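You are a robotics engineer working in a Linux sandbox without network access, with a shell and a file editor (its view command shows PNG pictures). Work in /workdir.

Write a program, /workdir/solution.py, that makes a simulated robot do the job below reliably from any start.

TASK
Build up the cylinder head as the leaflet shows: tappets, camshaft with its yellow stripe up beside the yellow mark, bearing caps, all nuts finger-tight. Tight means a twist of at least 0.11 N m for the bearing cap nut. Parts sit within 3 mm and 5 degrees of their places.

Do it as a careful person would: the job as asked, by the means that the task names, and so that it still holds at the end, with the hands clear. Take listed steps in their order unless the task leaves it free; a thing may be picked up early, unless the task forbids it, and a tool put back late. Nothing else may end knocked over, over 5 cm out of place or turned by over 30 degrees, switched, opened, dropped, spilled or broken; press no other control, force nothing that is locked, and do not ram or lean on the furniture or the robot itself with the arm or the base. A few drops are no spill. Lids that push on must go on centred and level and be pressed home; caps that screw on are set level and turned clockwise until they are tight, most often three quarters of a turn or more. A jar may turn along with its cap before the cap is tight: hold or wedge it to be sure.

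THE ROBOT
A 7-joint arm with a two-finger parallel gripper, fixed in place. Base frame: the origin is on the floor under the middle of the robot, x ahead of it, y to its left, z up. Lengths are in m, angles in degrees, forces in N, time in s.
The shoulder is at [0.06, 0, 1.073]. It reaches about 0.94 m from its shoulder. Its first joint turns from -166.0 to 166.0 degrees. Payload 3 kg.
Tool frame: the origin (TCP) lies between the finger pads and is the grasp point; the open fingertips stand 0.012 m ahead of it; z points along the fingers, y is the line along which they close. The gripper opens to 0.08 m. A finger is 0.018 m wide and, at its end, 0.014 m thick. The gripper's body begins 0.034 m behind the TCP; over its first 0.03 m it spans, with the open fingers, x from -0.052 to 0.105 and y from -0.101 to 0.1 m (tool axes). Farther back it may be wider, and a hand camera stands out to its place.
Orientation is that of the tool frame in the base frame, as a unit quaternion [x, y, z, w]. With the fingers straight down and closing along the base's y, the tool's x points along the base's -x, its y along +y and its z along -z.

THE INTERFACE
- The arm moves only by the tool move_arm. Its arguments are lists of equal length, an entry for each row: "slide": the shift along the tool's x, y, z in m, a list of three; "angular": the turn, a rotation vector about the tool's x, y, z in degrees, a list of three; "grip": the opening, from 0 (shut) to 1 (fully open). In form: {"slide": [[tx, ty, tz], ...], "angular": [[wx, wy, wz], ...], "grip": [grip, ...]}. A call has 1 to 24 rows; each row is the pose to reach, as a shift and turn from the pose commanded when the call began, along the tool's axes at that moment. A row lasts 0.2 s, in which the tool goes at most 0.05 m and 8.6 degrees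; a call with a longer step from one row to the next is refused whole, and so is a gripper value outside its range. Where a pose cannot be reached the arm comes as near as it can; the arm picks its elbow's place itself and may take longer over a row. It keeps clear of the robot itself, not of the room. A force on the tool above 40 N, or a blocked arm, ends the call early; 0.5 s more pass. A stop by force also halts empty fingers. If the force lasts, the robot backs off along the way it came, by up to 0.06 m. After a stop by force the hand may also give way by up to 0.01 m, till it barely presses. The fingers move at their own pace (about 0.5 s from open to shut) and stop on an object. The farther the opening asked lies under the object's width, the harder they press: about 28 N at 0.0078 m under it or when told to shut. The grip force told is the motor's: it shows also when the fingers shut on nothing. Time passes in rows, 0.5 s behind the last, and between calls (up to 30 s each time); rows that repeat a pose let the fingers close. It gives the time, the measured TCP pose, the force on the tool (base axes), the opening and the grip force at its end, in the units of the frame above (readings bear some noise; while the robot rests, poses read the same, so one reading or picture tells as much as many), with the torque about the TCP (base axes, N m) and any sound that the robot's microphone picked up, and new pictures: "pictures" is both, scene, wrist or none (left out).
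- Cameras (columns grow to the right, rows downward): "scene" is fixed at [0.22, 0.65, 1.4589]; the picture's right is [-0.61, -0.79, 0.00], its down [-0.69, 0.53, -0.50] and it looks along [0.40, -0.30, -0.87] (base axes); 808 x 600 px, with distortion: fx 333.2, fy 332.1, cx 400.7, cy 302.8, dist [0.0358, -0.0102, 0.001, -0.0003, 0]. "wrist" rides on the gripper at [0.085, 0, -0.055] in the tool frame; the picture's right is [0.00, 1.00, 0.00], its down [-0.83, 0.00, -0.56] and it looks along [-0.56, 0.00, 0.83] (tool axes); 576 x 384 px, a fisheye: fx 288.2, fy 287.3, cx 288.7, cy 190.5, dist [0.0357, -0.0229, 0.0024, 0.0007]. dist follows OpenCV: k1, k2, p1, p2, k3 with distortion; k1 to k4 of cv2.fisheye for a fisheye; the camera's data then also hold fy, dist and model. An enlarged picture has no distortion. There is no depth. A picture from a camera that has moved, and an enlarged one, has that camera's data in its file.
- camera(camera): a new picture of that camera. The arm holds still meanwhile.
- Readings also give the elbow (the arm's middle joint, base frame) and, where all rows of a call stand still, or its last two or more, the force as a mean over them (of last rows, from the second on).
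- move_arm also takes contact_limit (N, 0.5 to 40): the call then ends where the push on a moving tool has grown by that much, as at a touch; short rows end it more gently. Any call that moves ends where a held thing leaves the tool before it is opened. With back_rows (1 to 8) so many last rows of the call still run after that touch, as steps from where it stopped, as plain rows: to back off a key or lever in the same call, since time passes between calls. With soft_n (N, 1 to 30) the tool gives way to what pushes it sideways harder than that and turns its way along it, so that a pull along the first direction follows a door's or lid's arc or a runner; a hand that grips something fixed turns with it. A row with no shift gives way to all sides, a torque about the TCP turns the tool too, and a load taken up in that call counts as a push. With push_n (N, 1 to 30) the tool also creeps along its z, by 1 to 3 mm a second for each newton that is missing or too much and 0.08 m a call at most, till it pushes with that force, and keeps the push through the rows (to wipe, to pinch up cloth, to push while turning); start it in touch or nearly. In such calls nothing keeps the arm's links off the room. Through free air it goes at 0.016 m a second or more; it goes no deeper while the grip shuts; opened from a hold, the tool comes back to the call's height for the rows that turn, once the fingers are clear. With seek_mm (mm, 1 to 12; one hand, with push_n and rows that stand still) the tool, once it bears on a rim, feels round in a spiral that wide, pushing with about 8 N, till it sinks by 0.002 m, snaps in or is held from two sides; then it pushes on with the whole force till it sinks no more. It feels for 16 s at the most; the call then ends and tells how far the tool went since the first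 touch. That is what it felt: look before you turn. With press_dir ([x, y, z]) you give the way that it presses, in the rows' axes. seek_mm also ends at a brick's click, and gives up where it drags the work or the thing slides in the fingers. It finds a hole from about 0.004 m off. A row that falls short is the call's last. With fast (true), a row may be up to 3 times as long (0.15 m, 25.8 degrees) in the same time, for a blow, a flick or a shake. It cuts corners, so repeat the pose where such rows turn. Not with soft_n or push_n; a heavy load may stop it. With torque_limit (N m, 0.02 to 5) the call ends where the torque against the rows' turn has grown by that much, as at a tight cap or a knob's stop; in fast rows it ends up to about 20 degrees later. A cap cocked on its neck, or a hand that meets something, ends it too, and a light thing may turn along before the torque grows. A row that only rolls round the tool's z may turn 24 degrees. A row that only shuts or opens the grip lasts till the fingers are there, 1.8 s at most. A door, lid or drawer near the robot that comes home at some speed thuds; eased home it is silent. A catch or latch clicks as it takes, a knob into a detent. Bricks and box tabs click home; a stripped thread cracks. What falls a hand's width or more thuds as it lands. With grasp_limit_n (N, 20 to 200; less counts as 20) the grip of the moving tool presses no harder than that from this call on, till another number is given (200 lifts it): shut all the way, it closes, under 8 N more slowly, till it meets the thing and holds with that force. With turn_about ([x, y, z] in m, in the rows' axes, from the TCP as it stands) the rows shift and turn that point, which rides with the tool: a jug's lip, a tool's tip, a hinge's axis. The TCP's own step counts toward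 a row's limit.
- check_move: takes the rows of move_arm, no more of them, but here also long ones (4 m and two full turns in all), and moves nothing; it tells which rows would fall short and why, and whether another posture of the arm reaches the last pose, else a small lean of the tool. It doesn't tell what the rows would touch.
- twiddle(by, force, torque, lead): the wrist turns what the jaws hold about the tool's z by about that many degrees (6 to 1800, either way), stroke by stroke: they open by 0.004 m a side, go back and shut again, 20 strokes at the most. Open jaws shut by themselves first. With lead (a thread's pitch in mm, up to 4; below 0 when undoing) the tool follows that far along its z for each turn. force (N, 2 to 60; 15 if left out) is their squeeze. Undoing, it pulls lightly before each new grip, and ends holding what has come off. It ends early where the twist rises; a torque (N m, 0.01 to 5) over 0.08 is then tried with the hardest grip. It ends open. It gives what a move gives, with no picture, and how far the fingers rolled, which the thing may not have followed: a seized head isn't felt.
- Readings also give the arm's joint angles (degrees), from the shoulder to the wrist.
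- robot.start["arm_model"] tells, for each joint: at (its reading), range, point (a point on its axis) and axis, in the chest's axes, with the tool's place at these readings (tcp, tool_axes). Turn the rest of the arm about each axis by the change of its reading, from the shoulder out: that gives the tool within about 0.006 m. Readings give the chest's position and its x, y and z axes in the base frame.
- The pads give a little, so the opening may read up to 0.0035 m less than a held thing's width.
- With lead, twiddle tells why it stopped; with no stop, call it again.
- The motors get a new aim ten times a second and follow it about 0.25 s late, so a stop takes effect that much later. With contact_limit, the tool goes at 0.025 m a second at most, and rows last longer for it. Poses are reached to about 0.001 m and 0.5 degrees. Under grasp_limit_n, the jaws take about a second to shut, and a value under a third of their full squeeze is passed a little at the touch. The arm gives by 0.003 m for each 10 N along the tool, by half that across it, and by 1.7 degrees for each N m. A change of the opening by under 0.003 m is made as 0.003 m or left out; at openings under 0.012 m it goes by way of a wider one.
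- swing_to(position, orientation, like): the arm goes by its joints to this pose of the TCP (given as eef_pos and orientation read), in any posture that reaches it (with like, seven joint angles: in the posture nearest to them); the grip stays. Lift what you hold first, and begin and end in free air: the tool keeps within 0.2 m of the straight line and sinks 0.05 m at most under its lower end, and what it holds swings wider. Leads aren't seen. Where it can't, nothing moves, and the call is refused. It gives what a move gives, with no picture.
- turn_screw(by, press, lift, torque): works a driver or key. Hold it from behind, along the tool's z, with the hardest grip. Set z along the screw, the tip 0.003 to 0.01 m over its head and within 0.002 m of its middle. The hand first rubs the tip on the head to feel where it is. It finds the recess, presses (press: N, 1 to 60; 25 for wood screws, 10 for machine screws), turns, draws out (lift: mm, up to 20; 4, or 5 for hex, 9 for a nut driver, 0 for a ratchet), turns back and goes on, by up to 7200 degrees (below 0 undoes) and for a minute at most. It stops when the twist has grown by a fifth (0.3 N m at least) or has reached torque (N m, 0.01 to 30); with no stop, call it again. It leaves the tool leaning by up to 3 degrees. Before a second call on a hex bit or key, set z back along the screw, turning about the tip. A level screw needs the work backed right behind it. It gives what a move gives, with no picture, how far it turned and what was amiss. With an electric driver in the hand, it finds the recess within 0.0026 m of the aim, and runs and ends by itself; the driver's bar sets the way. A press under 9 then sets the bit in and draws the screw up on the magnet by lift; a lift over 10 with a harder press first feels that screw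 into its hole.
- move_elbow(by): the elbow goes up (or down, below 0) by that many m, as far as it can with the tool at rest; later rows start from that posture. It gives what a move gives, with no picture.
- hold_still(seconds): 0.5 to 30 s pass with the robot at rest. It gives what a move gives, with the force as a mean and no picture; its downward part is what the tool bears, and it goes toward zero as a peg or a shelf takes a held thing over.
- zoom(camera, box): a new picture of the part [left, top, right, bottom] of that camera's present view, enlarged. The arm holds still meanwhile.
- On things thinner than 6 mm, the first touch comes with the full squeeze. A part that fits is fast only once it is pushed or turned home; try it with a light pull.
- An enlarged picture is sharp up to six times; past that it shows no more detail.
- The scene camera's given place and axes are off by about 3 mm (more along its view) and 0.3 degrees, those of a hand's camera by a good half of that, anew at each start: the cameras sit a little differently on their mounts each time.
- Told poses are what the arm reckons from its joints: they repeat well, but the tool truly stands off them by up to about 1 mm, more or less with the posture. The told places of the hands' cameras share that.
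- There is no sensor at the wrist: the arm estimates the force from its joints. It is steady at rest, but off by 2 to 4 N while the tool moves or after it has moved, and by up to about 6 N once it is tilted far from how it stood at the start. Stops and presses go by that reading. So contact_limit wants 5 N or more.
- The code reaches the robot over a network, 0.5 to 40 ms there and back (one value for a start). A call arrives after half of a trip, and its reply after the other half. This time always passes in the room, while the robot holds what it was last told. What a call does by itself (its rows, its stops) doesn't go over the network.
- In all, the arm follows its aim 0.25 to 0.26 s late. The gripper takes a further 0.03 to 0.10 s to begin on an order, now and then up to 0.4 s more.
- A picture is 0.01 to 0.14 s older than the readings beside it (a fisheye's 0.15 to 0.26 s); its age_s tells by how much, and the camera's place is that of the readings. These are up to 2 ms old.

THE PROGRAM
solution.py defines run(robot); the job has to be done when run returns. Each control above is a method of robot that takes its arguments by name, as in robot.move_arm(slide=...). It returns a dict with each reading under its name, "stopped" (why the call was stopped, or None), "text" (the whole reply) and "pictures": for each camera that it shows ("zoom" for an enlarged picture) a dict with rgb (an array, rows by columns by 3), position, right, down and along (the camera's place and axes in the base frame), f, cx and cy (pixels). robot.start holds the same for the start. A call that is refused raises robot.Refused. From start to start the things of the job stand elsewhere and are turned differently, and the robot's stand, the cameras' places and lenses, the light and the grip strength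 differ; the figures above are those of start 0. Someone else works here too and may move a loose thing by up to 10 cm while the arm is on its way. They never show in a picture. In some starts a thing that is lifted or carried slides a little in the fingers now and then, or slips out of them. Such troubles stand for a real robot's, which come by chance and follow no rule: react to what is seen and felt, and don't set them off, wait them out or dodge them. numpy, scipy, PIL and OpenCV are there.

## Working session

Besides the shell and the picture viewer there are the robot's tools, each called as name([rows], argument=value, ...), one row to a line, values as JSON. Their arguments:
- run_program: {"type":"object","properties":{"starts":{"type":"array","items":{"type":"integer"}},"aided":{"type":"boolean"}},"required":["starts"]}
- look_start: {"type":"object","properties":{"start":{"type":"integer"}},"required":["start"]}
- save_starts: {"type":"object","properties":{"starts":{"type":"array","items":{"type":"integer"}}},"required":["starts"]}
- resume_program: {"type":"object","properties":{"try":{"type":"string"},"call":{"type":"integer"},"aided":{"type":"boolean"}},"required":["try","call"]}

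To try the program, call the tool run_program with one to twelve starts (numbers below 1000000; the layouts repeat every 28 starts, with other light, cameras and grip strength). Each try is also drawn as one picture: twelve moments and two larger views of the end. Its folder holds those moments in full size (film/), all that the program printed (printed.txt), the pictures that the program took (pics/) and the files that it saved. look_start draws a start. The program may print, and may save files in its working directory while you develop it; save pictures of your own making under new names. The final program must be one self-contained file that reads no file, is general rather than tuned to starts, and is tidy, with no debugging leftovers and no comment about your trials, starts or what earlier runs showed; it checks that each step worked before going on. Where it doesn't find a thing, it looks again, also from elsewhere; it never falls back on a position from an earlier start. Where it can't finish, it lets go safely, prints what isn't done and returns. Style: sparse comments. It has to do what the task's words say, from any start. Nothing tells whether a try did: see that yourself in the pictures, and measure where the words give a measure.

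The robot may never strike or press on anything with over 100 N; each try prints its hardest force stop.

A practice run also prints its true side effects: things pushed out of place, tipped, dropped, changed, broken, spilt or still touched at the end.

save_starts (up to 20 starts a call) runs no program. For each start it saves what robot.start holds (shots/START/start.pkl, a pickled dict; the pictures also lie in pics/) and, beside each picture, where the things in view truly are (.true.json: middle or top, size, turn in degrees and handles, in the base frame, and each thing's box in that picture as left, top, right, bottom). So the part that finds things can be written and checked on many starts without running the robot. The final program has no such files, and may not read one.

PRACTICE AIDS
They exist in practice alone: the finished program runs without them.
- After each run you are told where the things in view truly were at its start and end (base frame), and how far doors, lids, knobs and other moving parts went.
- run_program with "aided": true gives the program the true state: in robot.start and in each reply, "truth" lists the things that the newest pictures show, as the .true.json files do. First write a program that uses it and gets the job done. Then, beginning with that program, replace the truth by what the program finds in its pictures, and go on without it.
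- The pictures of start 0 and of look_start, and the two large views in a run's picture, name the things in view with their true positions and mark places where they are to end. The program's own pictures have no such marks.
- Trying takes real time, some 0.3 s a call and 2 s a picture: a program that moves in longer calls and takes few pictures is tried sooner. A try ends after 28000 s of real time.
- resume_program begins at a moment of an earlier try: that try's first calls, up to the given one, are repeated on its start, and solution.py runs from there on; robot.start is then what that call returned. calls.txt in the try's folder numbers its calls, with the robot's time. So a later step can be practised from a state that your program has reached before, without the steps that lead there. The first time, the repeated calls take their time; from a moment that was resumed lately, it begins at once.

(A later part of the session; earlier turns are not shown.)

```bash
cd /workdir && cat src/c_vision.py src/d_parts.py
```

```text
def edge_pixels(view, frame, points, tangents):
    """Where edges fall in the picture, their normals there, and metres per pixel."""
    x = frame.world(points)
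    uv = view.project(x)
    along = unit(view.project(x + tangents @ frame.R.T * 1e-4) - uv)
    return uv, along[:, ::-1] * [-1, 1], np.linalg.norm(x - view.eye.p, axis=1) / view.f[0]


def find_edges(view, uv, normals, span):
    """Offset and strength of the best colour step within span pixels along each normal."""
    blur = max(1.0, span / 6)
    image = cv2.GaussianBlur(view.rgb, (0, 0), blur)
    offsets = np.linspace(-1.3 * span, 1.3 * span, 27)
    at = (uv[:, None] + normals[:, None] * offsets[:, None]).astype(np.float32)
    profile = cv2.remap(image, at[..., 0], at[..., 1], cv2.INTER_LINEAR, borderMode=cv2.BORDER_REPLICATE)
    step = offsets[1] - offsets[0]
    slope = np.linalg.norm(gaussian_filter1d(profile, 1.0, axis=1, order=1), axis=2) * blur / step
    a, b, c = slope[:, :-2], slope[:, 1:-1], slope[:, 2:]
    merit = np.where((b >= a) & (b > c), b * np.exp(-0.5 * (offsets[1:-1] / span) ** 2), 0)
    pick = np.arange(len(uv)), merit.argmax(1)
    shift = np.clip((a - c)[pick] / (2 * (a - 2 * b + c)[pick] - 1e-9), -0.5, 0.5)
    return offsets[1:-1][pick[1]] + shift * step, np.clip((b[pick] - 1.5) / 3, 0, 1) * (merit[pick] > 0)


def fit(shape, start, views, sigma, spans=(2.5, 1.5, 0.8, 0.5, 0.5), axes=np.eye(3), screens=(), mount=False):
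    """Moves the shape onto the edges in the views; returns its frame and the share of edges found.

    sigma is how far it may be from start: mm along and degrees about the axes. With mount, the
    camera's seat on the hand is fitted as well.
    """
    sigma = np.r_[sigma, [2, 2, 4, 0.3, 0.3, 0.3] if mount else []] * np.tile([MM] * 3 + [np.pi / 180] * 3, 1 + mount)

    def place(x):
        step = x * sigma
        frame = Frame(start.p + axes @ step[:3], Rotation.from_rotvec(axes @ step[3:6]).as_matrix() @ start.R)
        return frame, [v.told.moved(step[6:]) if mount else v.eye for v in views]

    x, share = np.zeros(len(sigma)), 0.0
    for span in spans:
        frame, eyes = place(x)
        nudged = [place(x + 0.01 * e) for e in np.eye(len(x))]
        rows = []
        for i, view in enumerate(views):
            view.eye = eyes[i]
            points, tangents = shape.edges(frame, view.eye.p, list(screens) + view.screens)
            uv, normals, scale = edge_pixels(view, frame, points, tangents)
            seen = view.inside(uv)
            if seen.sum() < 10:
                continue
            points, uv, normals, scale = points[seen], uv[seen], normals[seen], scale[seen]
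            offset, strength = find_edges(view, uv, normals, max(2.0, span * MM / scale.mean()))
            slopes = [((view.project(f.world(points), e[i]) - uv) * normals).sum(1) / 0.01 for f, e in nudged]
            noise = np.maximum(0.3 * span * MM / scale, 0.5)
            rows.append(np.c_[np.array([offset] + slopes).T / noise[:, None], strength])
        if not rows:
            return start, 0.0
        rows = np.concatenate(rows)
        offset, slopes, strength = rows[:, 0], rows[:, 1:-1], rows[:, -1]
        step = np.zeros(len(x))
        for _ in range(6):
            weight = strength / (1 + (offset - slopes @ step) ** 2) * 30 * len(views) / len(rows)
            step = np.linalg.solve(slopes.T * weight @ slopes + np.eye(len(x)), slopes.T * weight @ offset - x)
        x += step
        share = np.mean(strength * np.exp(-((offset - slopes @ step) / 2) ** 2))
    return place(x)[0], (x[6:] * sigma[6:] if mount else share)


def scan(shape, frames, view, reach, grain, screens=()):
    """Slides the shape level from each frame; returns (score, frame) pairs, the best first."""
    distance = np.linalg.norm(frames[0].p - view.eye.p)
    blur = max(0.8, 0.6 * grain * view.f[0] / distance)
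    image = cv2.GaussianBlur(view.rgb, (0, 0), blur)
    gx, gy = (cv2.Sobel(image, cv2.CV_32F, *d, scale=blur / 8) for d in ((1, 0), (0, 1)))
    tensor = np.dstack([(gx * gx).sum(2), (gx * gy).sum(2), (gy * gy).sum(2)])
    steps = np.arange(-round(reach / grain), round(reach / grain) + 1) * grain
    shifts = np.array([(x, y, 0) for x in steps for y in steps])
    found = []
    for frame in frames:
        points, tangents = shape.edges(frame, view.eye.p, list(screens) + view.screens)
        if len(points) < 20:
            continue
        uv, n, _ = edge_pixels(view, frame, points, tangents)
        at = (uv + (view.project(frame.p + shifts) - view.project(frame.p))[:, None]).astype(np.float32)
        t = cv2.remap(tensor, at[..., 0], at[..., 1], cv2.INTER_LINEAR)
        across = np.abs(t[..., 0] * n[:, 0] ** 2 + 2 * t[..., 1] * n[:, 0] * n[:, 1] + t[..., 2] * n[:, 1] ** 2)
        total = t[..., 0] + t[..., 2] + 1e-6
        scores = ((across / total) ** 3 * np.sqrt(total) / (np.sqrt(total) + 4)).mean(1)
        found.append((scores.max(), Frame(frame.p + shifts[scores.argmax()], frame.R)))
    return sorted(found, key=lambda f: -f[0])


class Plan:
    """The views laid flat on a level plane, seen from above."""

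    def __init__(self, views, centre, half, grain):
        self.grain = grain
        steps = np.arange(-round(half / grain), round(half / grain) + 1) * grain
        self.points = centre + np.stack([*np.meshgrid(steps, steps), np.zeros((len(steps),) * 2)], -1)
        self.rgb = np.zeros(self.points.shape, np.float32)
        nearest = np.full(self.points.shape[:2], np.inf)
        for view in views:
            rgb, seen = view.sample(self.points)
            distance = apart(self.points, view.eye.p)
            take = seen & (distance < nearest)
            self.rgb[take], nearest[take] = rgb[take], distance[take]
        self.seen = np.isfinite(nearest)

    def match(self, image, paint, half, yaws):
        """Best (score, frame) of a pattern; paint gives its values and extent from x and y in mm."""
        n = round(half / self.grain)
        x, y = np.meshgrid(*[np.arange(-n, n + 1) * self.grain / MM] * 2)
        image = cv2.copyMakeBorder(image.astype(np.float32), n, n, n, n, cv2.BORDER_REPLICATE)
        best = (-1.0, None)
        for yaw in yaws:
            c, s = rot('z', yaw)[:2, 0]
            values, extent = paint(c * x + s * y, c * y - s * x)
            extent = extent.astype(np.float32)
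            values = cv2.GaussianBlur(values.astype(np.float32), (0, 0), 0.7)
            values = (values - (values * extent).sum() / extent.sum()) * extent
            cross, mean, square = (cv2.matchTemplate(a, b, cv2.TM_CCORR)
                                   for a, b in ((image, values), (image, extent), (image * image, extent)))
            spread = np.maximum(square - mean ** 2 / extent.sum(), 0) + 0.003 * extent.sum()
            score = cross / np.sqrt(spread * (values ** 2).sum())
            at = np.unravel_index(score.argmax(), score.shape)
            if score[at] > best[0]:
                best = (score[at], Frame(self.points[at], rot('z', yaw)))
        return best


def saturation(rgb):
    return (rgb.max(-1) - rgb.min(-1)) / (rgb.max(-1) + 12)


def yellowness(rgb):
    return (rgb[..., :2].min(-1) - rgb[..., 2]) / (rgb.max(-1) + 12)


def paint_head(x, y):
    values = np.where((abs(x) < 163) & (abs(y) < 66), 1.0, 0.4)
    for hx, hy, radius in [(x, 0, 15) for x in LOBES] + [(x, y, 5) for x, y in BOLT_HOLES]:
        values[np.hypot(x - hx, y - hy) < radius] = 0
    return values, (abs(x) < 172) & (abs(y) < 74)


def paint_camshaft(x, y):
    values = np.where((abs(y) < 10) & (abs(x + 7) < 154), 0.0, 0.4)
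    for middle, half, radius in [(x, 6, 15) for x in LOBES] + [(-172, 8, 20), (-100, 14, 13), (0, 11, 12), (100, 11, 12)]:
        values[(abs(x - middle) < half) & (abs(y) < radius)] = 1
    return values, (abs(x + 16) < 170) & (abs(y) < 16)


def paint_leaflet(x, y):
    return (abs(x) < 220) & (y > 0), (abs(x) < 260) & (abs(y) < 25)


def chroma(rgb):
    return rgb / (rgb.sum(-1, keepdims=True) + 1)


def covers(view, point):
    """Whether the view shows all round the point."""
    return view.sample(point + np.array([[(x, y, 0) for x in (-0.02, 0.02) for y in (-0.02, 0.02)]]))[1].all()


def blobs(plan, kind, weight):
    """Points where a patch has the kind's colour and its surroundings have not, the clearest first."""
    mask = (kind.colour(plan.rgb) * plan.seen).astype(np.float32)
    radius = np.sqrt(kind.half[0] * kind.half[1]) / plan.grain
    score = cv2.GaussianBlur(mask, (0, 0), 0.6 * radius) - cv2.GaussianBlur(mask, (0, 0), 1.5 * radius)
    peaks = (weight > 0) & (score > 0.14) & (score == cv2.dilate(score, np.ones((2 * round(1.2 * radius) + 1,) * 2, np.uint8)))
    return plan.points[peaks][np.argsort(-(score * weight)[peaks])]


def has_colour(kind, frame, view):
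    dome = np.array([rot('z', a) @ rot('y', b) @ UP for a in range(0, 360, 30) for b in (35, 55)])
    rgb, seen = view.sample(frame.world(dome[None] @ frame.R * kind.half * 0.9))
    return ((brass(rgb) if kind is NUT else saturation(rgb) < 0.3) * seen).mean() > 0.35


def match_part(kind, guess, view, reach, toppled=True, screens=()):
    """Fits a part that rests near the guess, on the same floor; returns its frame and the share of edges found."""
    floor = np.r_[guess.p[:2], guess.p[2] - kind.depth(guess)]
    best = (guess, 0.0)
    for i, (rest, period) in enumerate(kind.rests):
        if i and (not toppled or i == 1 and best[1] > 0.8):
            break
        resting = Frame(floor, rest)
        frames = [resting.raised(kind.depth(resting)).turned(a) for a in range(0, period, 10)]
        for _, found in scan(kind.shape, frames, view, reach, 0.001 if kind is NUT else 0.0015, screens)[:1 + (period > 180)]:
            frame, share = fit(kind.shape, found, [view], (2, 2, 0, 0, 0, 8 * (period > 10)), (1.5, 0.8, 0.5, 0.5), screens=screens)
            share = (share - 0.04 * (i > 0)) * has_colour(kind, frame, view)
            best = max(best, (frame, share), key=lambda f: f[1])
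    return best


def shows_recess(kind, frame, view):
    """Whether the end of a tappet that faces the camera is the hollow one: its far wall breaks the smooth shading."""
    away = heading(frame.local(view.eye.p)) + 180
    arc = np.array([rot('z', away + a)[:, 0] for a in np.arange(-60, 60.1, 0.5)]) * (kind.half[0] - 2.2 * MM)

    def shade(depth):
        band = UP * (kind.half[2] - np.arange(depth, depth + 1.7, 0.1) * MM)[:, None]
        rgb = view.sample(frame.world(arc[:, None] + band))[0]
        return np.median(cv2.blur(np.log(rgb.mean(2) + 20), (1, 21)), axis=1)

    wall, near, far = shade(0), shade(2.6), shade(4.3)
    return np.percentile(abs(wall - near - 1.2 * (near - far)), 50) > 0.11
TILTS = np.arange(-24, 51, 2)
UPS = np.array([down(0, tilt)[2] for tilt in TILTS])


def silver(rgb):
    return np.clip((0.3 - saturation(rgb)) / 0.12, 0, 1) * np.clip((rgb.max(-1) - 60) / 25, 0, 1)


def black(rgb):
    return np.clip((0.4 - saturation(rgb)) / 0.15, 0, 1) * np.clip((85 - rgb.max(-1)) / 25, 0, 1)


def brass(rgb):
    glare = (rgb[..., :2].min(-1) - 215) / 20
    return np.clip(np.maximum((yellowness(rgb) - 0.22) / 0.12, glare), 0, 1)


class Kind:
    """half is the half size and corner the rounding seen from above (mm); turn is the symmetry."""

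    def __init__(self, name, shape, colour, half, corner, turn, tip):
        self.name, self.shape, self.colour, self.turn = name, shape, colour, turn
        self.half, self.corner, self.tip = np.array(half) * MM, corner * MM, tip * MM
        self.least = 13 * MM if turn == 60 else 2 * self.half[0]
        self.size = np.linalg.norm(self.half)
        side = rot('y', 99) @ rot('z', 30) if turn == 60 else rot('y', 90)
        self.rests = [(np.eye(3), turn)] + ([(side, 180)] if turn == 10 else [(side, 360), (rot('y', 180), turn)])

    def depth(self, frame):
        """How far the part reaches below its middle."""
        up = frame.R[2]
        if self is CAP:
            return abs(up) @ self.half
        top = self.least / 2
        return max(np.hypot(*up[:2]) * radius - up[2] * z for radius, z in ((top, self.half[2]), (self.half[0], -self.half[2])))

    def righted(self, top, up, narrow):
        """The hand's tilt that brings a held part's top nearest to upright, and the angle that is left.

        top and up are given in the tool's axes. A cap held by its narrow sides can't be turned over,
        and a steeply tilted hand can't bring a nut down to the bench.
        """
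        left = angle_between(UPS, top)
        best = np.argmin(left * (not narrow or left.min() < 15) + 0.2 * angle_between(UPS, up) + 99 * (self is NUT) * (TILTS > 40))
        return TILTS[best], left[best]

    def faces(self, frame, closing):
        """The direction in which fingers closing this way would come to hold the part, and its width there."""
        y = closing @ frame.R
        if self is CAP:
            ways = list(zip(np.eye(3), 2 * self.half))
        elif self is NUT and frame.tilt < 30:
            ways = [(rot('z', a)[:, 1], self.least) for a in (0, 60, 120)]
        else:
            ways = [(unit(y * [1, 1, 0]), 2 * self.half[0]), (UP, 2 * self.half[2])]
        axis, width = max(ways, key=lambda way: abs(way[0] @ y))
        return frame.R @ axis * np.sign(axis @ y), width


LARGE = Kind('large tappet', tappet_shape(16.4), silver, (16.5, 16.5, 13), 16.5, 10, 3)
SMALL = Kind('small tappet', tappet_shape(13.9), black, (14, 14, 13), 14, 10, 3)
CAP = Kind('bearing cap', cap_shape(), silver, (9, 34, 10), 0, 180, 0)
NUT = Kind('nut', nut_shape(), brass, (8, 8, 5.5), 8, 60, -1)
SHAFT = Kind('camshaft', CAMSHAFT, silver, (10, 22, 22), 0, 360, 0)
TAPPETS = (LARGE, SMALL)
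COUNTS = {LARGE: 3, SMALL: 3, CAP: 3, NUT: 6}


class Part:
    def __init__(self, kind, frame):
        self.kind, self.frame = kind, frame

    @property
    def blocks(self):
        if self.kind is SHAFT:
            level = Frame(self.frame.p, rot('z', self.frame.yaw))
            spans = [(-179, -161, 22), (-161, 147, 12), (-114, -86, 15.5)] + [(x - 6, x + 6, 22) for x in LOBES]
            return [Block(Frame(self.frame.at((a + b) / 2, 0, 0), level.R @ rot('y', 90)),
                          (-r, -r, (a - b) / 2), (r, r, (b - a) / 2), r * MM) for a, b, r in spans]
        return [Block(self.frame, -self.kind.half / MM, self.kind.half / MM, self.kind.corner)]


class Block:
    """An obstacle: a box in a frame, given in mm, with rounded upright corners."""

    def __init__(self, frame, low, high, corner=0.0):
        low, high = np.array(low, float), np.array(high, float)
        self.frame = Frame(frame.at(*(low + high) / 2), frame.R)
        self.half, self.corner = (high - low) / 2 * MM - [corner, corner, 0], corner

    def distance(self, points):
        def outside(a, b):
            return np.hypot(np.maximum(a, 0), np.maximum(b, 0)) + np.minimum(np.maximum(a, b), 0)

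        q = abs(self.frame.local(points)) - self.half
        return outside(outside(q[..., 0], q[..., 1]) - self.corner, q[..., 2])


def skin(low, high, spacing):
    """Points on the faces of a box given in mm."""
    grid = np.stack(np.meshgrid(*[np.linspace(a, b, int((b - a) / spacing) + 2) for a, b in zip(low, high)]), -1)
    return grid[((grid == low) | (grid == high)).any(-1)] * MM


BODY = np.concatenate([skin((-26, -102, -100), (26, 102, -34), 16), skin((-53, -20, -90), (-26, 20, -40), 16),
                       skin((62, -22, -90), (106, 22, -36), 16), skin((-75, -75, -280), (75, 75, -115), 45)])


@functools.lru_cache
def hand_points(opening):
    w = opening / MM / 2
    finger = np.concatenate([skin((-9, w, -4), (9, w + 15, 12), 7), skin((-10, w + 4, -16), (10, w + 22, -4), 9),
                             skin((-10, w + 14, -34), (10, w + 32, -16), 9)])
    return np.concatenate([finger, finger * [1, -1, 1], BODY])


def clearance(tool, points, blocks):
    near = [b for b in blocks if b.distance(tool.p) < 0.2]
    return min([0.05] + [b.distance(tool.world(points)).min() for b in near])


class Grasp:
    """A way to take a part with the fingers closing level. It is final if the part can be fitted from it."""

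    def __init__(self, part, yaw, tilt, shift=0.0):
        kind, frame, R = part.kind, part.frame, down(yaw, tilt)
        self.part, self.tilt, self.shift = part, tilt, shift
        axis, self.width = kind.faces(frame, R[:, 1])
        self.skew = angle_between(axis, R[:, 1])
        self.opening = min(0.08, self.width + (16 + 0.8 * self.skew * (kind is CAP)) * MM)
        point, lined_up = frame.at(0, shift, 0), turn_onto(axis, R[:, 1])
        self.closed = Frame(point + lined_up @ (frame.p - point), lined_up @ frame.R)
        top = self.closed.R[:, 2] @ R
        self.narrow = kind is CAP and self.width < 0.06
        self.askew = kind.righted(top, R[2], self.narrow)[1]
        self.final = angle_between(top, -UP) < 7 and not self.narrow
        if self.final:
            self.tool = Frame(point - R[:, 2] * (kind.tip + 12 * MM), R)
        else:
            pad = R @ [-4 * MM * np.clip(tilt / 20, -1, 1), 0, 6 * MM]
            lowest = R[2, 2] * 12 * MM - abs(R[2, 0]) * 9 * MM
            tip = max(kind.tip - 8 * MM, 3.5 * MM - kind.depth(frame))
            self.tool = Frame(point + [-pad[0], -pad[1], tip - lowest], R)
        self.poised = self.tool.raised(kind.depth(frame) + 0.012)


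def grasps(part):
    kind = part.kind
    level = min(part.frame.R.T, key=lambda axis: round(abs(axis[2]), 2))
    for yaw in heading(level) + np.arange(0, 360, 10):
        for tilt in (0, 10, -10, 20, -20, 30, 40):
            grasp = Grasp(part, yaw, tilt)
            if grasp.skew < (25 if grasp.narrow or kind is NUT else 8 if kind is CAP else 15):
                yield grasp
                yield from (Grasp(part, yaw, tilt, shift) for shift in (-18, 18) if grasp.narrow)
```

```bash
cd /workdir && cat src/e_bench.py
```

```text
class Bench:
    """What lies where, as found with the wrist camera."""

    def __init__(self, arm):
        self.arm = arm
        self.level = BENCH
        self.head = self.tint = self.front = self.bare = None
        self.views = []
        self.fixed = []
        self.loose = []
        self.fitted = []
        self.mistaken = []

    def blocks(self, but=None):
        return self.fixed + [b for part in self.loose + self.fitted if part is not but for b in part.blocks]

    def travel(self, goal):
        """Goes to the goal by the lowest route that is clear."""
        self.arm.unwind()
        points, blocks = hand_points(max(self.arm.opening, self.arm.width)), self.blocks()
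        for height in (0.19, 0.24, 0.31):
            route = self.arm.route(goal, self.level + height)
            aloft = [f for f in route if f.p[2] > self.level + height - MM]
            if self.head and all(clearance(f, points, blocks) > 0.015 for f in aloft):
                break
        self.arm.glide(route)

    def sweep(self, azimuths):
        if abs(azimuths[0] - azimuth(self.arm.pose.p)) > abs(azimuths[-1] - azimuth(self.arm.pose.p)):
            azimuths = azimuths[::-1]
        views = []
        for angle in azimuths:
            self.travel(self.arm.viewpoint(polar(angle, 0.6, self.level), 0.43, angle + 90, 24))
            views.append(self.arm.look())
        return views

    def plan(self, height, grain, screens=()):
        views = [View(v.picture, self.arm, v.screens + list(screens)) for v in self.views]
        centre = self.head.p if self.head else SHOULDER
        return Plan(views, np.r_[centre[:2], self.level + height], 0.75 if self.head else 0.95, grain)

    def find_head(self):
        for azimuths in (range(-40, 96, 27), range(-148, -66, 27), range(122, 150, 27)):
            self.views += self.sweep(list(azimuths))
            plan = self.plan(DECK, 0.004)
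            score, rough = plan.match(plan.rgb.mean(2) / 255, paint_head, 0.19, range(0, 180, 3))
            if score > 0.3 and self.measure_head(rough):
                return
        raise Unfinished('the cylinder head was not found')

    def measure_head(self, rough):
        """Fits the head, and with it the camera's seat on the hand, in views from all round."""
        arm, facing = self.arm, azimuth(rough.p)
        self.travel(arm.viewpoint(rough.p, 0.3, facing, 30))
        first = arm.look(rough.p, 0.19)
        guesses = [rough.raised(dz * MM).turned(a + flip)
                   for dz in range(-30, 31, 6) for a in range(-4, 5, 2) for flip in (0, 180)]
        fits = [fit(HEAD, f, [first], (3, 3, 6, 0, 0, 2)) for _, f in scan(HEAD, guesses, first, 0.02, 0.002)[:4]]
        head, share = max(fits, key=lambda f: f[1])
        mark = first.sample(head.world(np.array([[(-163, y, 6) for y in range(-54, -32, 3)]]) * MM))[0]
        if share < 0.4 or yellowness(mark).mean() < 0.15:
            return False
        views = []
        for x, turn, tilt in ((-80, -80, 0), (80, 10, 34), (80, 100, 0), (-80, 190, 30)):
            arm.go(arm.viewpoint(head.at(x, 0, 0), 0.2 if tilt else 0.185, facing + turn, tilt))
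            views.append(arm.look(head.at(x, 0, 0), 0.1))
        head, arm.mount = fit(HEAD, head, views + [first], (3, 3, 3, 0, 0, 1), mount=True)
        stud = Frame(head.at(0, -24, STUD + 12), down(facing + 90)).moved(np.r_[0, 7 * MM, 0, 0, 0, 0])
        arm.opening = 0
        arm.glide(arm.route(stud.raised(0.008), stud.p[2] + 0.04))
        error = arm.feel(stud.raised(-0.008)) - head.at(0, 0, STUD)[2]
        arm.go(arm.aim.raised(0.03))
        if abs(error) < 0.006:
            head, arm.mount = fit(HEAD, head.raised(error), views + [first], (3, 3, 0, 0, 0, 1), (1.5, 0.8, 0.5, 0.5), mount=True)
        head, share = fit(HEAD, head, views[::2], (1, 1, 0, 0, 0, 0.1), (0.6, 0.5))
        deck = first.sample(head.world(np.array([[(x, y, 0) for x in range(-135, 136, 9)] for y in (-52, 52)]) * MM))[0]
        grey = np.median(deck.reshape(-1, 3), axis=0)
        arm.white = arm.white * grey.mean() / grey
        self.head, self.level = head, head.p[2] - DECK
        self.fixed = [Block(head, (-166, -70, -90), (166, 70, 0)), Block(head, (-135, -82, -90), (135, 82, -10)),
                      Block(head, (-172, -60, -30), (-155, -25, 8))]
        self.fixed += [Block(head, (-164, y - 3, 0), (164, y + 3, 6)) for y in (-63, 63)]
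        self.fixed += [Block(head, (x - 3, -66, 0), (x + 3, 66, 6)) for x in (-161, 161)]
        self.fixed += [Block(head, (x - 9, -34, 0), (x + 9, 34, 24.5)) for x in SADDLES]
        self.fixed += [Block(head, (x - 4, y - 4, 0), (x + 4, y + 4, 54.5), 4 * MM) for x, y in STUDS]
        return share > 0.4

    def survey(self):
        """Finds the bare bench, the leaflet, the camshaft and the small parts."""
        plan = self.plan(0, 0.005, [(HEAD, self.head)])
        gap = self.fixed[0].distance(plan.points)
        self.tint = np.median(chroma(plan.rgb[plan.seen & (gap > 0.03) & (gap < 0.15)]), axis=0)
        facing = azimuth(self.head.p) - 90
        paper = plan.rgb.min(2) / 255 * (saturation(plan.rgb) < 0.3)
        paper *= (gap < 0.45) & (apart(plan.points, SHOULDER) > apart(self.head.p, SHOULDER))
        score, edge = plan.match(paper, paint_leaflet, 0.27, facing + np.arange(-60, 61, 3))
        if score > 0.5:
            self.fixed.append(Block(Frame(edge.p, edge.R @ rot('x', -22)), (-230, 0, 0), (230, 100, 300)))
        self.front = self.find_front(plan)
        self.bare = plan.points, plan.seen & self.ground(plan.rgb)[0] & self.within(plan.points)
        self.find_shaft()
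        for kind in COUNTS:
            self.search(kind)

    def find_front(self, plan):
        """The bench's front edge, the longest straight step between head and robot; its y points off the bench."""
        head = self.head if self.head.local(SHOULDER)[1] > 0 else self.head.turned(180)
        x, y = np.moveaxis(head.local(plan.points)[..., :2], -1, 0)
        slope = np.gradient(cv2.GaussianBlur(np.log(plan.rgb.mean(2) + 10), (0, 0), 1))
        step = abs(slope[1] * head.R[0, 1] + slope[0] * head.R[1, 1]) * plan.seen
        edge = max(np.arange(0.12, 0.5, 0.005), key=lambda d: np.median(step[(abs(y - d) < 0.004) & (abs(x) < 0.5)]))
        return Frame(head.at(0, edge / MM, 0), head.R)

    def within(self, points):
        return (self.front.local(points)[..., 1] < 0) & (apart(points, self.head.p) < 0.6)

    def find_shaft(self):
        plan = self.plan(0.035, 0.003)
        score, rough = plan.match(plan.rgb.mean(2) / 255, paint_camshaft, 0.19, range(0, 360, 3))
        self.loose = [p for p in self.loose if p.kind is not SHAFT]
        if score > 0.35:
            self.loose.append(Part(SHAFT, rough.raised(-0.006)))

    def missing(self, kind):
        return COUNTS[kind] - sum(p.kind is kind for p in self.loose + self.fitted)

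    def on_head(self, part):
        return self.fixed[0].distance(part.frame.p) < 0.08 and part.frame.p[2] > self.head.p[2] - 0.01

    def screens(self, but=None):
        return [(HEAD, self.head)] + [(p.kind.shape, p.frame) for p in self.loose + self.fitted if p is not but]

    def search(self, kind, toppled=False):
        """Looks closer at the likely spots of the last sweep till no part of this kind is missing."""
        spots = self.spots(self.plan(2 * kind.half[2], 0.002, self.screens()), kind)
        for _ in range(5):
            spots = [p for p in spots if self.vacant(p)]
            if not spots or self.missing(kind) <= 0:
                return
            centre = np.mean([p for p in spots[:self.missing(kind)] if apart(p, spots[0]) < 0.17], axis=0)
            self.inspect(centre, [kind] * toppled)
            spots = [p for p in spots if apart(p, centre) > 0.12]

    def inspect(self, centre, toppled=(), turn=0):
        """Looks down on a patch of the bench and notes the parts there; the toppled kinds may lie any way up."""
        arm, centre = self.arm, np.r_[centre[:2], self.level + 0.01]
        self.travel(arm.viewpoint(centre, 0.33, azimuth(centre) + turn, 30))
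        view = arm.look(centre, 0.19)
        before, hand = self.loose, view.screens
        view.screens = hand + [(HEAD, self.head)]
        self.loose = [p for p in before if p.kind is SHAFT or self.on_head(p) or not covers(view, p.frame.p)]
        toppled = {*toppled, *(p.kind for p in before if p not in self.loose and p.frame.tilt > 20)}
        for kinds, any_way, least in ((COUNTS, False, 0.5), (toppled, True, 0.45)):
            view.screens, hits = hand + self.screens(), []
            for kind in [kind for kind in kinds if self.missing(kind) > 0]:
                plan = Plan([view], np.r_[centre[:2], self.level + 2 * kind.half[2]], 0.25, 0.0015)
                for spot in self.spots(plan, kind)[:self.missing(kind) + 6]:
                    hits.append((kind, *match_part(kind, self.standing(kind, spot, view), view, 0.012 + 0.006 * any_way, any_way)))
            for kind, frame, share in sorted(hits, key=lambda hit: -hit[2]):
                if (share > least and self.missing(kind) > 0 and self.vacant(frame.p)
                        and all(p.kind is not kind or apart(p.frame.p, frame.p) > 0.005 for p in self.mistaken)):
                    self.loose.append(Part(kind, frame))

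    def examine(self, part):
        """Looks closely at a loose part and notes how it lies; forgets it if it isn't there."""
        kind, guess = part.kind, part.frame
        view = self.arm.look(guess.p, kind.size + 0.014)
        near = [(shape, place) for shape, place in self.screens(part) if shape in (HEAD, CAMSHAFT) or apart(place.p, guess.p) < 0.07]
        frame, share = match_part(kind, guess, view, 0.012, screens=near)
        if share < 0.6:
            leaning = [fit(kind.shape, f, [view], (3, 3, 3, 10, 10, 10), screens=near) for f in (frame, guess)]
            frame, share = max([(f, s - 0.06) for f, s in leaning] + [(frame, share)], key=lambda f: f[1])
        if share < 0.48:
            self.loose.remove(part)
            self.mistaken.append(part)
            return False
        # A tappet's outline is the same either way up, so it keeps the way it was last known to lie.
        part.frame = frame.flipped() if kind in TAPPETS and frame.R[:, 2] @ (guess.R[:, 2] + 0.3 * UP) < 0 else frame
        return True

    def ground(self, rgb):
        """Which colours are the bench's, and which a tray's."""
        off = chroma(rgb) - self.tint
        tray = (off[..., 1] < -0.022) | (off[..., 2] > 0.14)
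        return ~tray & (np.linalg.norm(off, axis=-1) < 0.065), tray & (rgb.max(-1) > 35)

    def spots(self, plan, kind):
        """Patches of the kind's colour amid bench or tray that no known thing accounts for, those in a tray first."""
        window = (2 * round((kind.size + 0.02) / plan.grain) + 1,) * 2
        bench, tray, seen = (cv2.blur((mask & plan.seen).astype(np.float32), window) for mask in (*self.ground(plan.rgb), True))
        likely = (bench + tray > 0.55 * seen) & (abs(apart(plan.points, SHOULDER) - 0.62) < 0.36) & self.within(plan.points)
        return [p for p in blobs(plan, kind, likely * (1 + 2 * tray)) if self.vacant(p)]

    def vacant(self, point):
        return all(block.distance(point) > 0.003 for block in self.blocks())

    def standing(self, kind, spot, view):
        """The frame of a part that stands at the spot, on the bare bench or in a tray."""
        ring = np.array([[rot('z', a)[:, 0] * k for a in range(0, 360, 10)] for k in (0.8, 1.1, 1.4)])
        rgb, seen = view.sample(np.r_[spot[:2], self.level] + ring * (kind.size + 0.004))
        bench, tray = (mask[seen].sum() for mask in self.ground(rgb))
        return Frame(np.r_[spot[:2], self.level + TRAY * (tray > bench) + kind.half[2]], np.eye(3))

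    def measure_shaft(self, rough):
        """The camshaft's frame, its z through the stripe, or None if it isn't near the rough one."""
        arm, screens = self.arm, [(HEAD, self.head)]
        level = Frame(rough.p, rot('z', rough.yaw))
        across = azimuth(level.p) + wrap(level.yaw + 90 - azimuth(level.p), 180)
        self.travel(arm.viewpoint(level.at(-16, 0, 0), 0.3, across, 32))
        views = [arm.look(level.at(-16, 0, 0), 0.19)]
        guesses = [level.turned(a).raised(dz * MM) for a in np.arange(-4, 4.1, 1) for dz in (-8, 0, 8)]
        guesses = [level] + [f for _, f in scan(CAMSHAFT, guesses, views[0], 0.016, 0.002, screens)[:3]]
        frame, share = max((fit(CAMSHAFT, f, views, (3, 3, 4, 0, 2, 2), (1.5, 0.8, 0.5, 0.5), level.R, screens) for f in guesses),
                           key=lambda f: f[1])
        if share < 0.42:
            return None
        arm.go(arm.viewpoint(frame.at(-150, 0, 0), 0.22, across, 32))
        views.append(arm.look(frame.at(-140, 0, 0), 0.06))
        frame, share = fit(CAMSHAFT, frame, views, (2, 2, 4, 0, 2, 1), (1.5, 0.8, 0.5), level.R, screens)
        angles = np.arange(-85, 85.1, 0.5)
        rim = np.array([[rot('x', a) @ (x * MM, 0, 22.3 * MM) for a in angles] for x in (-175.5, -173.5, -171.5)])
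        yellow = yellowness(views[1].sample(frame.world(rim))[0]).mean(0)
        stripe = yellow > max(0.35, 0.5 * yellow.max())
        roll = angles[stripe].mean() if stripe.sum() > 8 else 179.0
        return Frame(frame.p, frame.R @ rot('x', roll)) if share > 0.42 else None

    def room(self, tool, opening, but=None):
        """How clear the hand is of everything at this pose; below zero if it can't be there."""
        points = hand_points(opening)
        if (not reachable(tool) or not reachable(tool.raised(HOVER))
                or tool.world(points)[:, 2].min() < self.level + 0.002 or tool.world(BODY)[:, 2].min() < self.level + 0.015):
            return -1.0
        return clearance(tool, points, self.blocks(but))

    def free_spots(self, near):
        """Bare spots of the bench with room for the hand, the handiest first."""
        points, bare = self.bare
        bare = cv2.morphologyEx(bare.astype(np.uint8), cv2.MORPH_CLOSE, np.ones((3, 3), np.uint8))
        points = points[(cv2.distanceTransform(bare, cv2.DIST_L2, 3) > 11) & (abs(apart(points, SHOULDER) - 0.57) < 0.17)][::7]
        room = np.min([b.distance(points + UP * 0.03) for b in self.blocks()], axis=0)
        return points[np.argsort(apart(points, near) - 10 * np.minimum(room, 0.13))]
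```

```bash
cd /workdir && cat src/f_job.py
```

```text
class Job:
    def __init__(self, robot):
        self.arm = Arm(robot)
        self.bench = Bench(self.arm)
        self.hold = None
        self.missed = []
        self.dropped = set()

    def seat(self, x, y, z):
        """A place on the head, facing the way that suits the wrist."""
        head = self.bench.head
        places = [Frame(head.at(x, y, z), head.R).turned(a) for a in (0, 180)]
        return min(places, key=lambda f: abs(wrap(f.yaw - azimuth(f.p) - 70)))

    def choose(self, parts, hand=None):
        """The handiest way to take one of the parts, keeping near the hand's pose if that is given."""
        bench = self.bench

        def cost(grasp):
            tool = grasp.tool
            return ((not grasp.final) * (100 + 2.5 * grasp.askew) + abs(grasp.tilt) + grasp.skew + abs(grasp.shift) / 2
                    + (abs(twist(tool) - twist(hand)) / 4 if hand else abs(twist(tool) - 90) / 20)
                    + 20 * apart(tool.p, SHOULDER) + 1500 * max(0, stretch(tool) - 0.7) - 1000 * bench.on_head(grasp.part)
                    + sum(15 + 80 * (abs(wrap(f.yaw - tool.yaw, 180)) < 25) for f in self.missed if apart(f.p, tool.p) < 0.015))

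        best = (np.inf, None)
        for price, grasp in sorted([(cost(g), g) for p in parts for g in grasps(p) if reachable(g.tool)], key=lambda o: o[0]):
            if price >= best[0]:
                break
            room = bench.room(grasp.tool, grasp.opening, grasp.part)
            price += 3 * max(0, 14 - room / MM) + 400 * (room < 0.002)
            if room > -0.003 and price < best[0] and bench.room(grasp.poised, grasp.opening, grasp.part) > 0.002:
                best = (price, grasp)
        return best[1]

    def take(self, kind):
        """Picks up a part of this kind so that it can be fitted, putting it right on the bench first if need be."""
        arm, bench = self.arm, self.bench
        for attempt in range(12):
            grasp = self.choose([p for p in bench.loose if p.kind is kind])
            if grasp is None:
                self.look_for(kind)
                continue
            part, hover, arm.opening = grasp.part, grasp.tool.raised(HOVER), grasp.opening
            bench.travel(hover)
            if not bench.examine(part):
                self.missed.append(grasp.tool)
                bench.inspect(part.frame.p, [kind], 60 * (attempt % 3))
                continue
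            grasp = self.choose([part], hover)
            if grasp and abs(twist(grasp.tool) - twist(hover)) < 35 and angle_between(grasp.tool.R[:, 2], hover.R[:, 2]) < 25:
                self.close_on(grasp)
                if grasp.final and self.right_way_up():
                    return
                self.dropped |= {kind} if grasp.askew > 15 else set()
                self.set_down()
        raise Unfinished(f'no {kind.name} could be taken')

    def close_on(self, grasp):
        arm, part = self.arm, grasp.part
        arm.opening = grasp.opening
        self.missed.append(grasp.tool)
        arm.go(grasp.poised)
        if arm.touch(grasp.tool, step=0.004) > 0.005:
            raise Mishap(f'the fingers met something above a {part.kind.name}')
        if not arm.grip(0) or not -3.5 * MM < arm.width - grasp.width < (3.5 if part.kind is NUT else 1.5) * MM:
            arm.grip(grasp.opening)
            raise Mishap(f'the fingers missed a {part.kind.name}')
        self.missed.pop()
        self.lift(part, grasp.closed.turned(30 * (grasp.final and part.kind is NUT and arm.width > 13.5 * MM)))

    def lift(self, part, frame):
        """Takes over a part that the fingers have closed on."""
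        self.hold = self.arm.pose.inv @ frame
        self.hold.p[1] = 0
        # Of the part's equal poses, the one that faces the way of the tool.
        self.hold.R = min((self.hold.R @ rot('z', a) for a in range(0, 360, part.kind.turn)), key=lambda R: R[0, 0])
        self.bench.loose.remove(part)
        self.arm.held, part.frame = part, frame
        self.arm.go(self.arm.aim.raised(0.03), 0.015)

    def check_hold(self):
        """Sees how the part sits in the fingers by now."""
        arm, kind = self.arm, self.arm.held.kind
        expected = arm.pose @ self.hold
        view = arm.look(expected.p, kind.size + 0.008)
        fits = [fit(kind.shape, expected.raised(-dz * MM), [view], (1, 1, 3, 0, 2, 0), (2, 1.2, 0.7, 0.5), arm.pose.R)
                for dz in (0, 3, 6)]
        frame, share = max(fits, key=lambda f: f[1])
        if np.linalg.norm(frame.R - expected.R) < 0.06:
            frame, share = fit(kind.shape, Frame(frame.p, expected.R), [view], (1, 1, 1, 0, 0, 0), (0.7, 0.5), arm.pose.R)
        if share > 0.4:
            self.hold = arm.pose.inv @ frame
            self.hold.p[1] = 0
        return view

    def right_way_up(self):
        """Checks the top of a held tappet that may have tumbled."""
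        kind = self.arm.held.kind
        if kind in TAPPETS and kind in self.dropped:
            view = self.check_hold()
            if shows_recess(kind, self.arm.pose @ self.hold, view):
                self.hold = self.hold.flipped()
                return False
        return True

    def tool_for(self, place):
        return place @ self.hold.inv

    def set_down(self):
        """Puts the held part on a free spot of the bench, turned as near to upright as the wrist allows."""
        arm, bench, part = self.arm, self.bench, self.arm.held
        if part.kind is SHAFT:
            return self.lay_shaft(part.frame)
        opening = min(0.08, arm.width + 0.012)
        tilt = part.kind.righted(self.hold.R[:, 2], arm.pose.R[2], part.kind is CAP and arm.width < 0.06)[0]

        def lowest(spot, turn):
            """The pose in which the part rests on the spot, or as near above it as the hand's body allows."""
            R = down(azimuth(spot) + turn, tilt)
            tool = Frame(spot - R @ self.hold.p, R).raised(part.kind.depth(Frame(spot, R @ self.hold.R)))
            return tool.raised(max(0, bench.level + 0.007 - tool.world(BODY)[:, 2].min()))

        for spot, turn in itertools.product(bench.free_spots(arm.pose.p)[:40], (twist(arm.aim), 170, 90, 0)):
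            if stretch(lowest(spot, turn)) < 0.69 and bench.room(lowest(spot, turn).raised(0.009), opening) > 0.015:
                break
        else:
            raise Unfinished(f'no free spot to put down a {part.kind.name}')
        bench.travel(lowest(spot, turn).raised(0.025))
        self.check_hold()
        arm.go(lowest(spot, turn).raised(0.008))
        arm.touch(lowest(spot, turn).raised(-0.002), 5)
        arm.release(opening)
        place = Frame(spot, arm.pose.R @ self.hold.R)
        part.frame = place.raised(part.kind.depth(place))
        bench.loose.append(part)
        arm.go(arm.aim.raised(HOVER))

    def look_for(self, kind):
        bench = self.bench
        self.dropped.add(kind)
        bench.loose, bench.mistaken = [p for p in bench.loose if p.kind is not kind], []
        self.arm.opening = 0.08
        bench.views = bench.sweep([azimuth(bench.head.p) + a for a in range(-68, 69, 27)])
        bench.search(kind, toppled=True)

    def lower(self, seat, entry, inside, end):
        """Brings the held part down over its seat; the heights are counted from the seat."""
        arm = self.arm
        self.bench.travel(self.tool_for(seat).raised(entry + 0.014))
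        self.check_hold()
        arm.go(self.tool_for(seat).raised(entry + 0.004))
        kind = arm.held.kind
        limit, step = {NUT: (6, 0.001), CAP: (10, 0.004)}.get(kind, (10, 0.002))
        if end + arm.touch(self.tool_for(seat).raised(end), limit, step) > inside:
            if arm.seek() and kind is NUT:
                inside = entry + 0.002
        now = (arm.pose @ self.hold).p
        if now[2] - seat.p[2] > inside or apart(now, seat.p) > 0.0045:
            raise Mishap(f'a {kind.name} did not enter its place')

    def sight(self, kind, seat, heights):
        """Where a part is that was left at its seat, or None."""
        arm, bench = self.arm, self.bench
        view = arm.look(seat.p + UP * np.mean(heights) * MM, kind.size + 0.012)
        screens = [(HEAD, bench.head)] + [(CAMSHAFT, p.frame) for p in bench.fitted if p.kind is SHAFT]
        yaws = range(0, 60, 10) if kind is NUT else [0]
        guesses = [seat.raised(h * MM).turned(a) for h in heights for a in yaws]
        sigma = (0.5, 0.5, 2, 1, 1, 10 if kind is NUT else 0.5)
        fits = [fit(kind.shape, f, [view], sigma, (1.5, 0.8, 0.5), screens=screens)
                for _, f in scan(kind.shape, guesses, view, 0.0007, 0.0007, screens)[:3]]
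        frame, share = max(fits, key=lambda f: f[1])
        return frame if share > 0.4 else None

    def confirm(self, kind, seat, entry):
        """Notes the part as fitted if it sits home, else as loose again."""
        frame = self.sight(kind, seat, np.arange(-2, entry / MM + 3, 1.0))
        if frame and frame.p[2] - seat.p[2] < (0.005 if kind.turn == 10 else 0.0025):
            self.bench.fitted.append(Part(kind, frame))
            return
        if frame:
            self.bench.loose.append(Part(kind, frame))
        raise Mishap(f'a {kind.name} did not go home')

    def fit_tappet(self, kind, x):
        arm, seat = self.arm, self.seat(x, 0, -4.5)
        self.take(kind)
        self.lower(seat, 0.0175, 0.013, 0.009)
        arm.release(kind.least + 0.012)
        arm.go(arm.aim.raised(HOVER - 0.005))
        self.confirm(kind, seat, 0.0175)

    def fit_cap(self, x):
        arm, seat = self.arm, self.seat(x, 0, 34.5)
        self.take(CAP)
        self.lower(seat, 0.03, 0.004, -0.0015)
        arm.release(0.08)
        arm.go(arm.aim.raised(HOVER))
        self.confirm(CAP, seat, 0.03)

    def shaft_move(self, part, seat):
        """Tool poses to take the camshaft and to lay it in, rolled as near to stripe up as they allow."""
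        def poses(frame, yaw):
            found = []
            for lean in np.arange(-34, 34.1, 1):
                R = rot('z', frame.yaw) @ rot('x', lean) @ down(yaw)
                tool = Frame(frame.at(-31, 0, 0) - 0.005 * R[:, 2], R)
                room = self.bench.room(tool, 0.042, part)
                if room > 0.001:
                    cramped = max(0, 10 - room / MM) + 300 * max(0, 0.32 - stretch(tool))
                    found.append((abs(lean) / 10 + abs(twist(tool) - 50) / 50 + cramped, lean, tool))
            return found

        roll = np.degrees(np.arctan2(part.frame.R[2, 1], part.frame.R[2, 2]))
        moves = [(a[0] + b[0] + 2 * abs(roll + b[1] - a[1]), a[2], b[2])
                 for yaw in (0, 180) for ends in [poses(seat, yaw)] for a in poses(part.frame, yaw) for b in ends]
        if not moves:
            raise Unfinished('the camshaft lies where the hand cannot take it')
        return min(moves, key=lambda m: m[0])[1:]

    def fit_shaft(self):
        arm, bench = self.arm, self.bench
        seat = Frame(bench.head.at(0, 0, 24), bench.head.R)
        for _ in range(8):
            part = next((p for p in bench.loose if p.kind is SHAFT), None)
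            frame = part and bench.measure_shaft(part.frame)
            if not frame:
                arm.opening = 0.08
                bench.views = bench.sweep([azimuth(bench.head.p) + a for a in range(-54, 55, 27)])
                bench.find_shaft()
                continue
            part.frame = frame
            home = all(np.linalg.norm(frame.at(x, 0, 0) - seat.at(x, 0, 0)) < 0.0028 for x in (-100, 100))
            if home and frame.tilt < 2:
                bench.loose.remove(part)
                bench.fitted.append(part)
                return
            start, end = self.shaft_move(part, seat)
            arm.opening = 0.042
            bench.travel(start.raised(HOVER))
            view = arm.look(frame.at(-31, 0, 0), 0.07)
            seen, share = fit(CAMSHAFT, frame, [view], (2, 2, 0.5, 0, 0, 1), axes=rot('z', frame.yaw), screens=[(HEAD, bench.head)])
            if share < 0.45:
                continue
            start = seen @ frame.inv @ start
            arm.go(start.raised(0.025))
            if arm.touch(start, step=0.004) > 0.004:
                raise Mishap('the fingers met something above the camshaft')
            arm.grip(0)
            if not 0.027 < arm.width < 0.039:
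                arm.grip(0.05)
                raise Mishap('the fingers missed the camshaft')
            self.lift(part, seen)
            place = Frame(seat.p, (end @ self.hold).R)
            place.R = seat.R @ rot('x', np.degrees(np.arctan2(place.R[2, 1], place.R[2, 2])))
            self.lay_shaft(place)
        raise Mishap('the camshaft does not lie home with its stripe up')

    def lay_shaft(self, place):
        arm, part = self.arm, self.arm.held
        if apart(place.p, (arm.pose @ self.hold).p) > 0.004:
            self.bench.travel(self.tool_for(place).raised(HOVER))
        self.check_shaft_hold()
        arm.go(self.tool_for(place).raised(0.018))
        arm.go(self.tool_for(place).raised(0.016))
        arm.touch(self.tool_for(place).raised(-0.004), 8)
        arm.release(0.042)
        part.frame = place
        self.bench.loose.append(part)
        arm.go(arm.aim.raised(HOVER), 0.02)

    def check_shaft_hold(self):
        arm = self.arm
        expected, view = arm.pose @ self.hold, arm.look()
        fits = [fit(CAMSHAFT, Frame(expected.p + arm.pose.R[:, 2] * dz * MM, expected.R), [view], (1.5, 0.5, 3, 0, 3, 0.5),
                    axes=arm.pose.R) for dz in (0, 3)]
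        frame, share = max(fits, key=lambda f: f[1])
        if share > 0.4:
            self.hold = arm.pose.inv @ frame

    def fit_nut(self, stud):
        """Sets a nut on the stud if it has none and runs it down tight; returns how far its flats turned."""
        arm, seat = self.arm, self.seat(*stud, 49.5)
        if not any(part.kind is NUT and apart(part.frame.p, seat.p) < 0.01 for part in self.bench.fitted):
            self.take(NUT)
            self.lower(seat, 0.0105, 0.0083, 0.004)
            arm.release(0.023)
            self.bench.fitted.append(Part(NUT, seat))
        before = self.find_nut(seat)
        self.screw(seat, before)
        after = self.find_nut(seat)
        if after.p[2] - seat.p[2] > 0.003:
            raise Mishap('a nut sticks above its seat')
        return abs(wrap(after.yaw - before.yaw, 60))

    def find_nut(self, seat):
        arm, bench = self.arm, self.bench
        arm.opening = 0.023
        for turn in (twist(arm.aim), 30, 120):
            hover = Frame(seat.p + UP * 0.052, down(azimuth(seat.p) + turn))
            (arm.go if apart(arm.aim.p, seat.p) < 0.01 else bench.travel)(hover)
            frame = self.sight(NUT, seat, np.arange(-2, 13, 1.0))
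            if frame:
                return frame
        bench.fitted = [part for part in bench.fitted if part.kind is not NUT or apart(part.frame.p, seat.p) > 0.01]
        self.dropped.add(NUT)
        raise Mishap('a nut is not on its stud')

    def retighten(self):
        """A cap settles under its second nut and leaves the first slack, so all are gone round till none gives."""
        firm = 0
        for stud in STUDS * 4:
            firm = firm + 1 if self.fit_nut(stud) < 3 else 1
            if firm == len(STUDS):
                return
        raise Unfinished('the nuts keep giving')

    def screw(self, seat, nut):
        """Runs a nut down stroke by stroke, till the shut fingers ride up on its corners."""
        arm, yaw, height = self.arm, nut.yaw, nut.p[2] - seat.p[2]
        facing = azimuth(seat.p)

        def tool(yaw, height):
            return Frame(seat.p + UP * (max(height, 0) + 0.0108), down(yaw))

        for stroke in range(16):
            yaw = facing + 160 + wrap(yaw - facing - 160, 60)
            if stroke == 0:
                arm.go(tool(yaw, height + 0.012))
                arm.touch(tool(yaw, height))
            else:
                arm.spin(tool(yaw, height))
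            arm.grip(0)
            flats = arm.width
            for turn in [220] if height > 0.0022 else [22] * 10:
                yaw, height = yaw - turn, height - PITCH * turn / 360
                arm.spin(tool(yaw, height))
                if arm.width > flats + 0.0005:
                    arm.grip(0.023)
                    return
                flats = min(flats, arm.width)
            arm.grip(0.023)
        raise Mishap('a nut does not get tight')

    def insist(self, name, step, *args):
        for _ in range(6):
            try:
                return step(*args)
            except Mishap as mishap:
                print(f'{name}: {mishap}')
                with contextlib.suppress(Mishap):
                    self.recover(mishap)
        raise Unfinished(f'{name} failed repeatedly')

    def recover(self, mishap):
        """Frees the hand and takes a new look at the place of the mishap."""
        arm, where = self.arm, self.arm.pose.p
        fallen = {mishap.kind} - {SHAFT} if isinstance(mishap, Slipped) else set()
        self.dropped |= fallen
        arm.follow(arm.leg(arm.aim, arm.aim.raised(HOVER)))
        if arm.held:
            self.set_down()
        elif self.bench.bare:
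            arm.opening = 0.08
            self.bench.inspect(where, fallen)

    def withdraw(self):
        """Leaves nothing in the fingers and the hand clear of the work."""
        arm = self.arm
        with contextlib.suppress(Mishap, Unfinished, arm.robot.Refused):
            if arm.held:
                self.set_down()
        with contextlib.suppress(Mishap, arm.robot.Refused):
            if arm.held:
                arm.touch(Frame(np.r_[arm.aim.p[:2], self.bench.level], arm.aim.R), step=0.004)
            if arm.opening < arm.width + 0.004:
                arm.release(min(0.08, arm.width + 0.012))
            arm.follow(arm.leg(arm.aim, arm.aim.raised(max(0, self.bench.level + 0.25 - arm.aim.p[2]))))

    def run(self):
        steps = [('finding the head', self.bench.find_head), ('finding the parts', self.bench.survey)]
        steps += [(f'{kind.name} {i}', self.fit_tappet, kind, x) for kind in TAPPETS for i, x in enumerate(BORES[kind.name], 1)]
        steps += [('camshaft', self.fit_shaft)]
        steps += [(f'bearing cap {i}', self.fit_cap, x) for i, x in enumerate(SADDLES, 1)]
        steps += [(f'nut {i}', self.fit_nut, stud) for i, stud in enumerate(STUDS, 1)]
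        steps += [('going round the nuts', self.retighten)]
        try:
            while steps:
                self.insist(*steps[0])
                steps.pop(0)
        except (Unfinished, self.arm.robot.Refused) as trouble:
            print(f'Stopped: {trouble}. Not done: {", ".join(step[0] for step in steps)}.')
        self.withdraw()


def run(robot):
    Job(robot).run()
```

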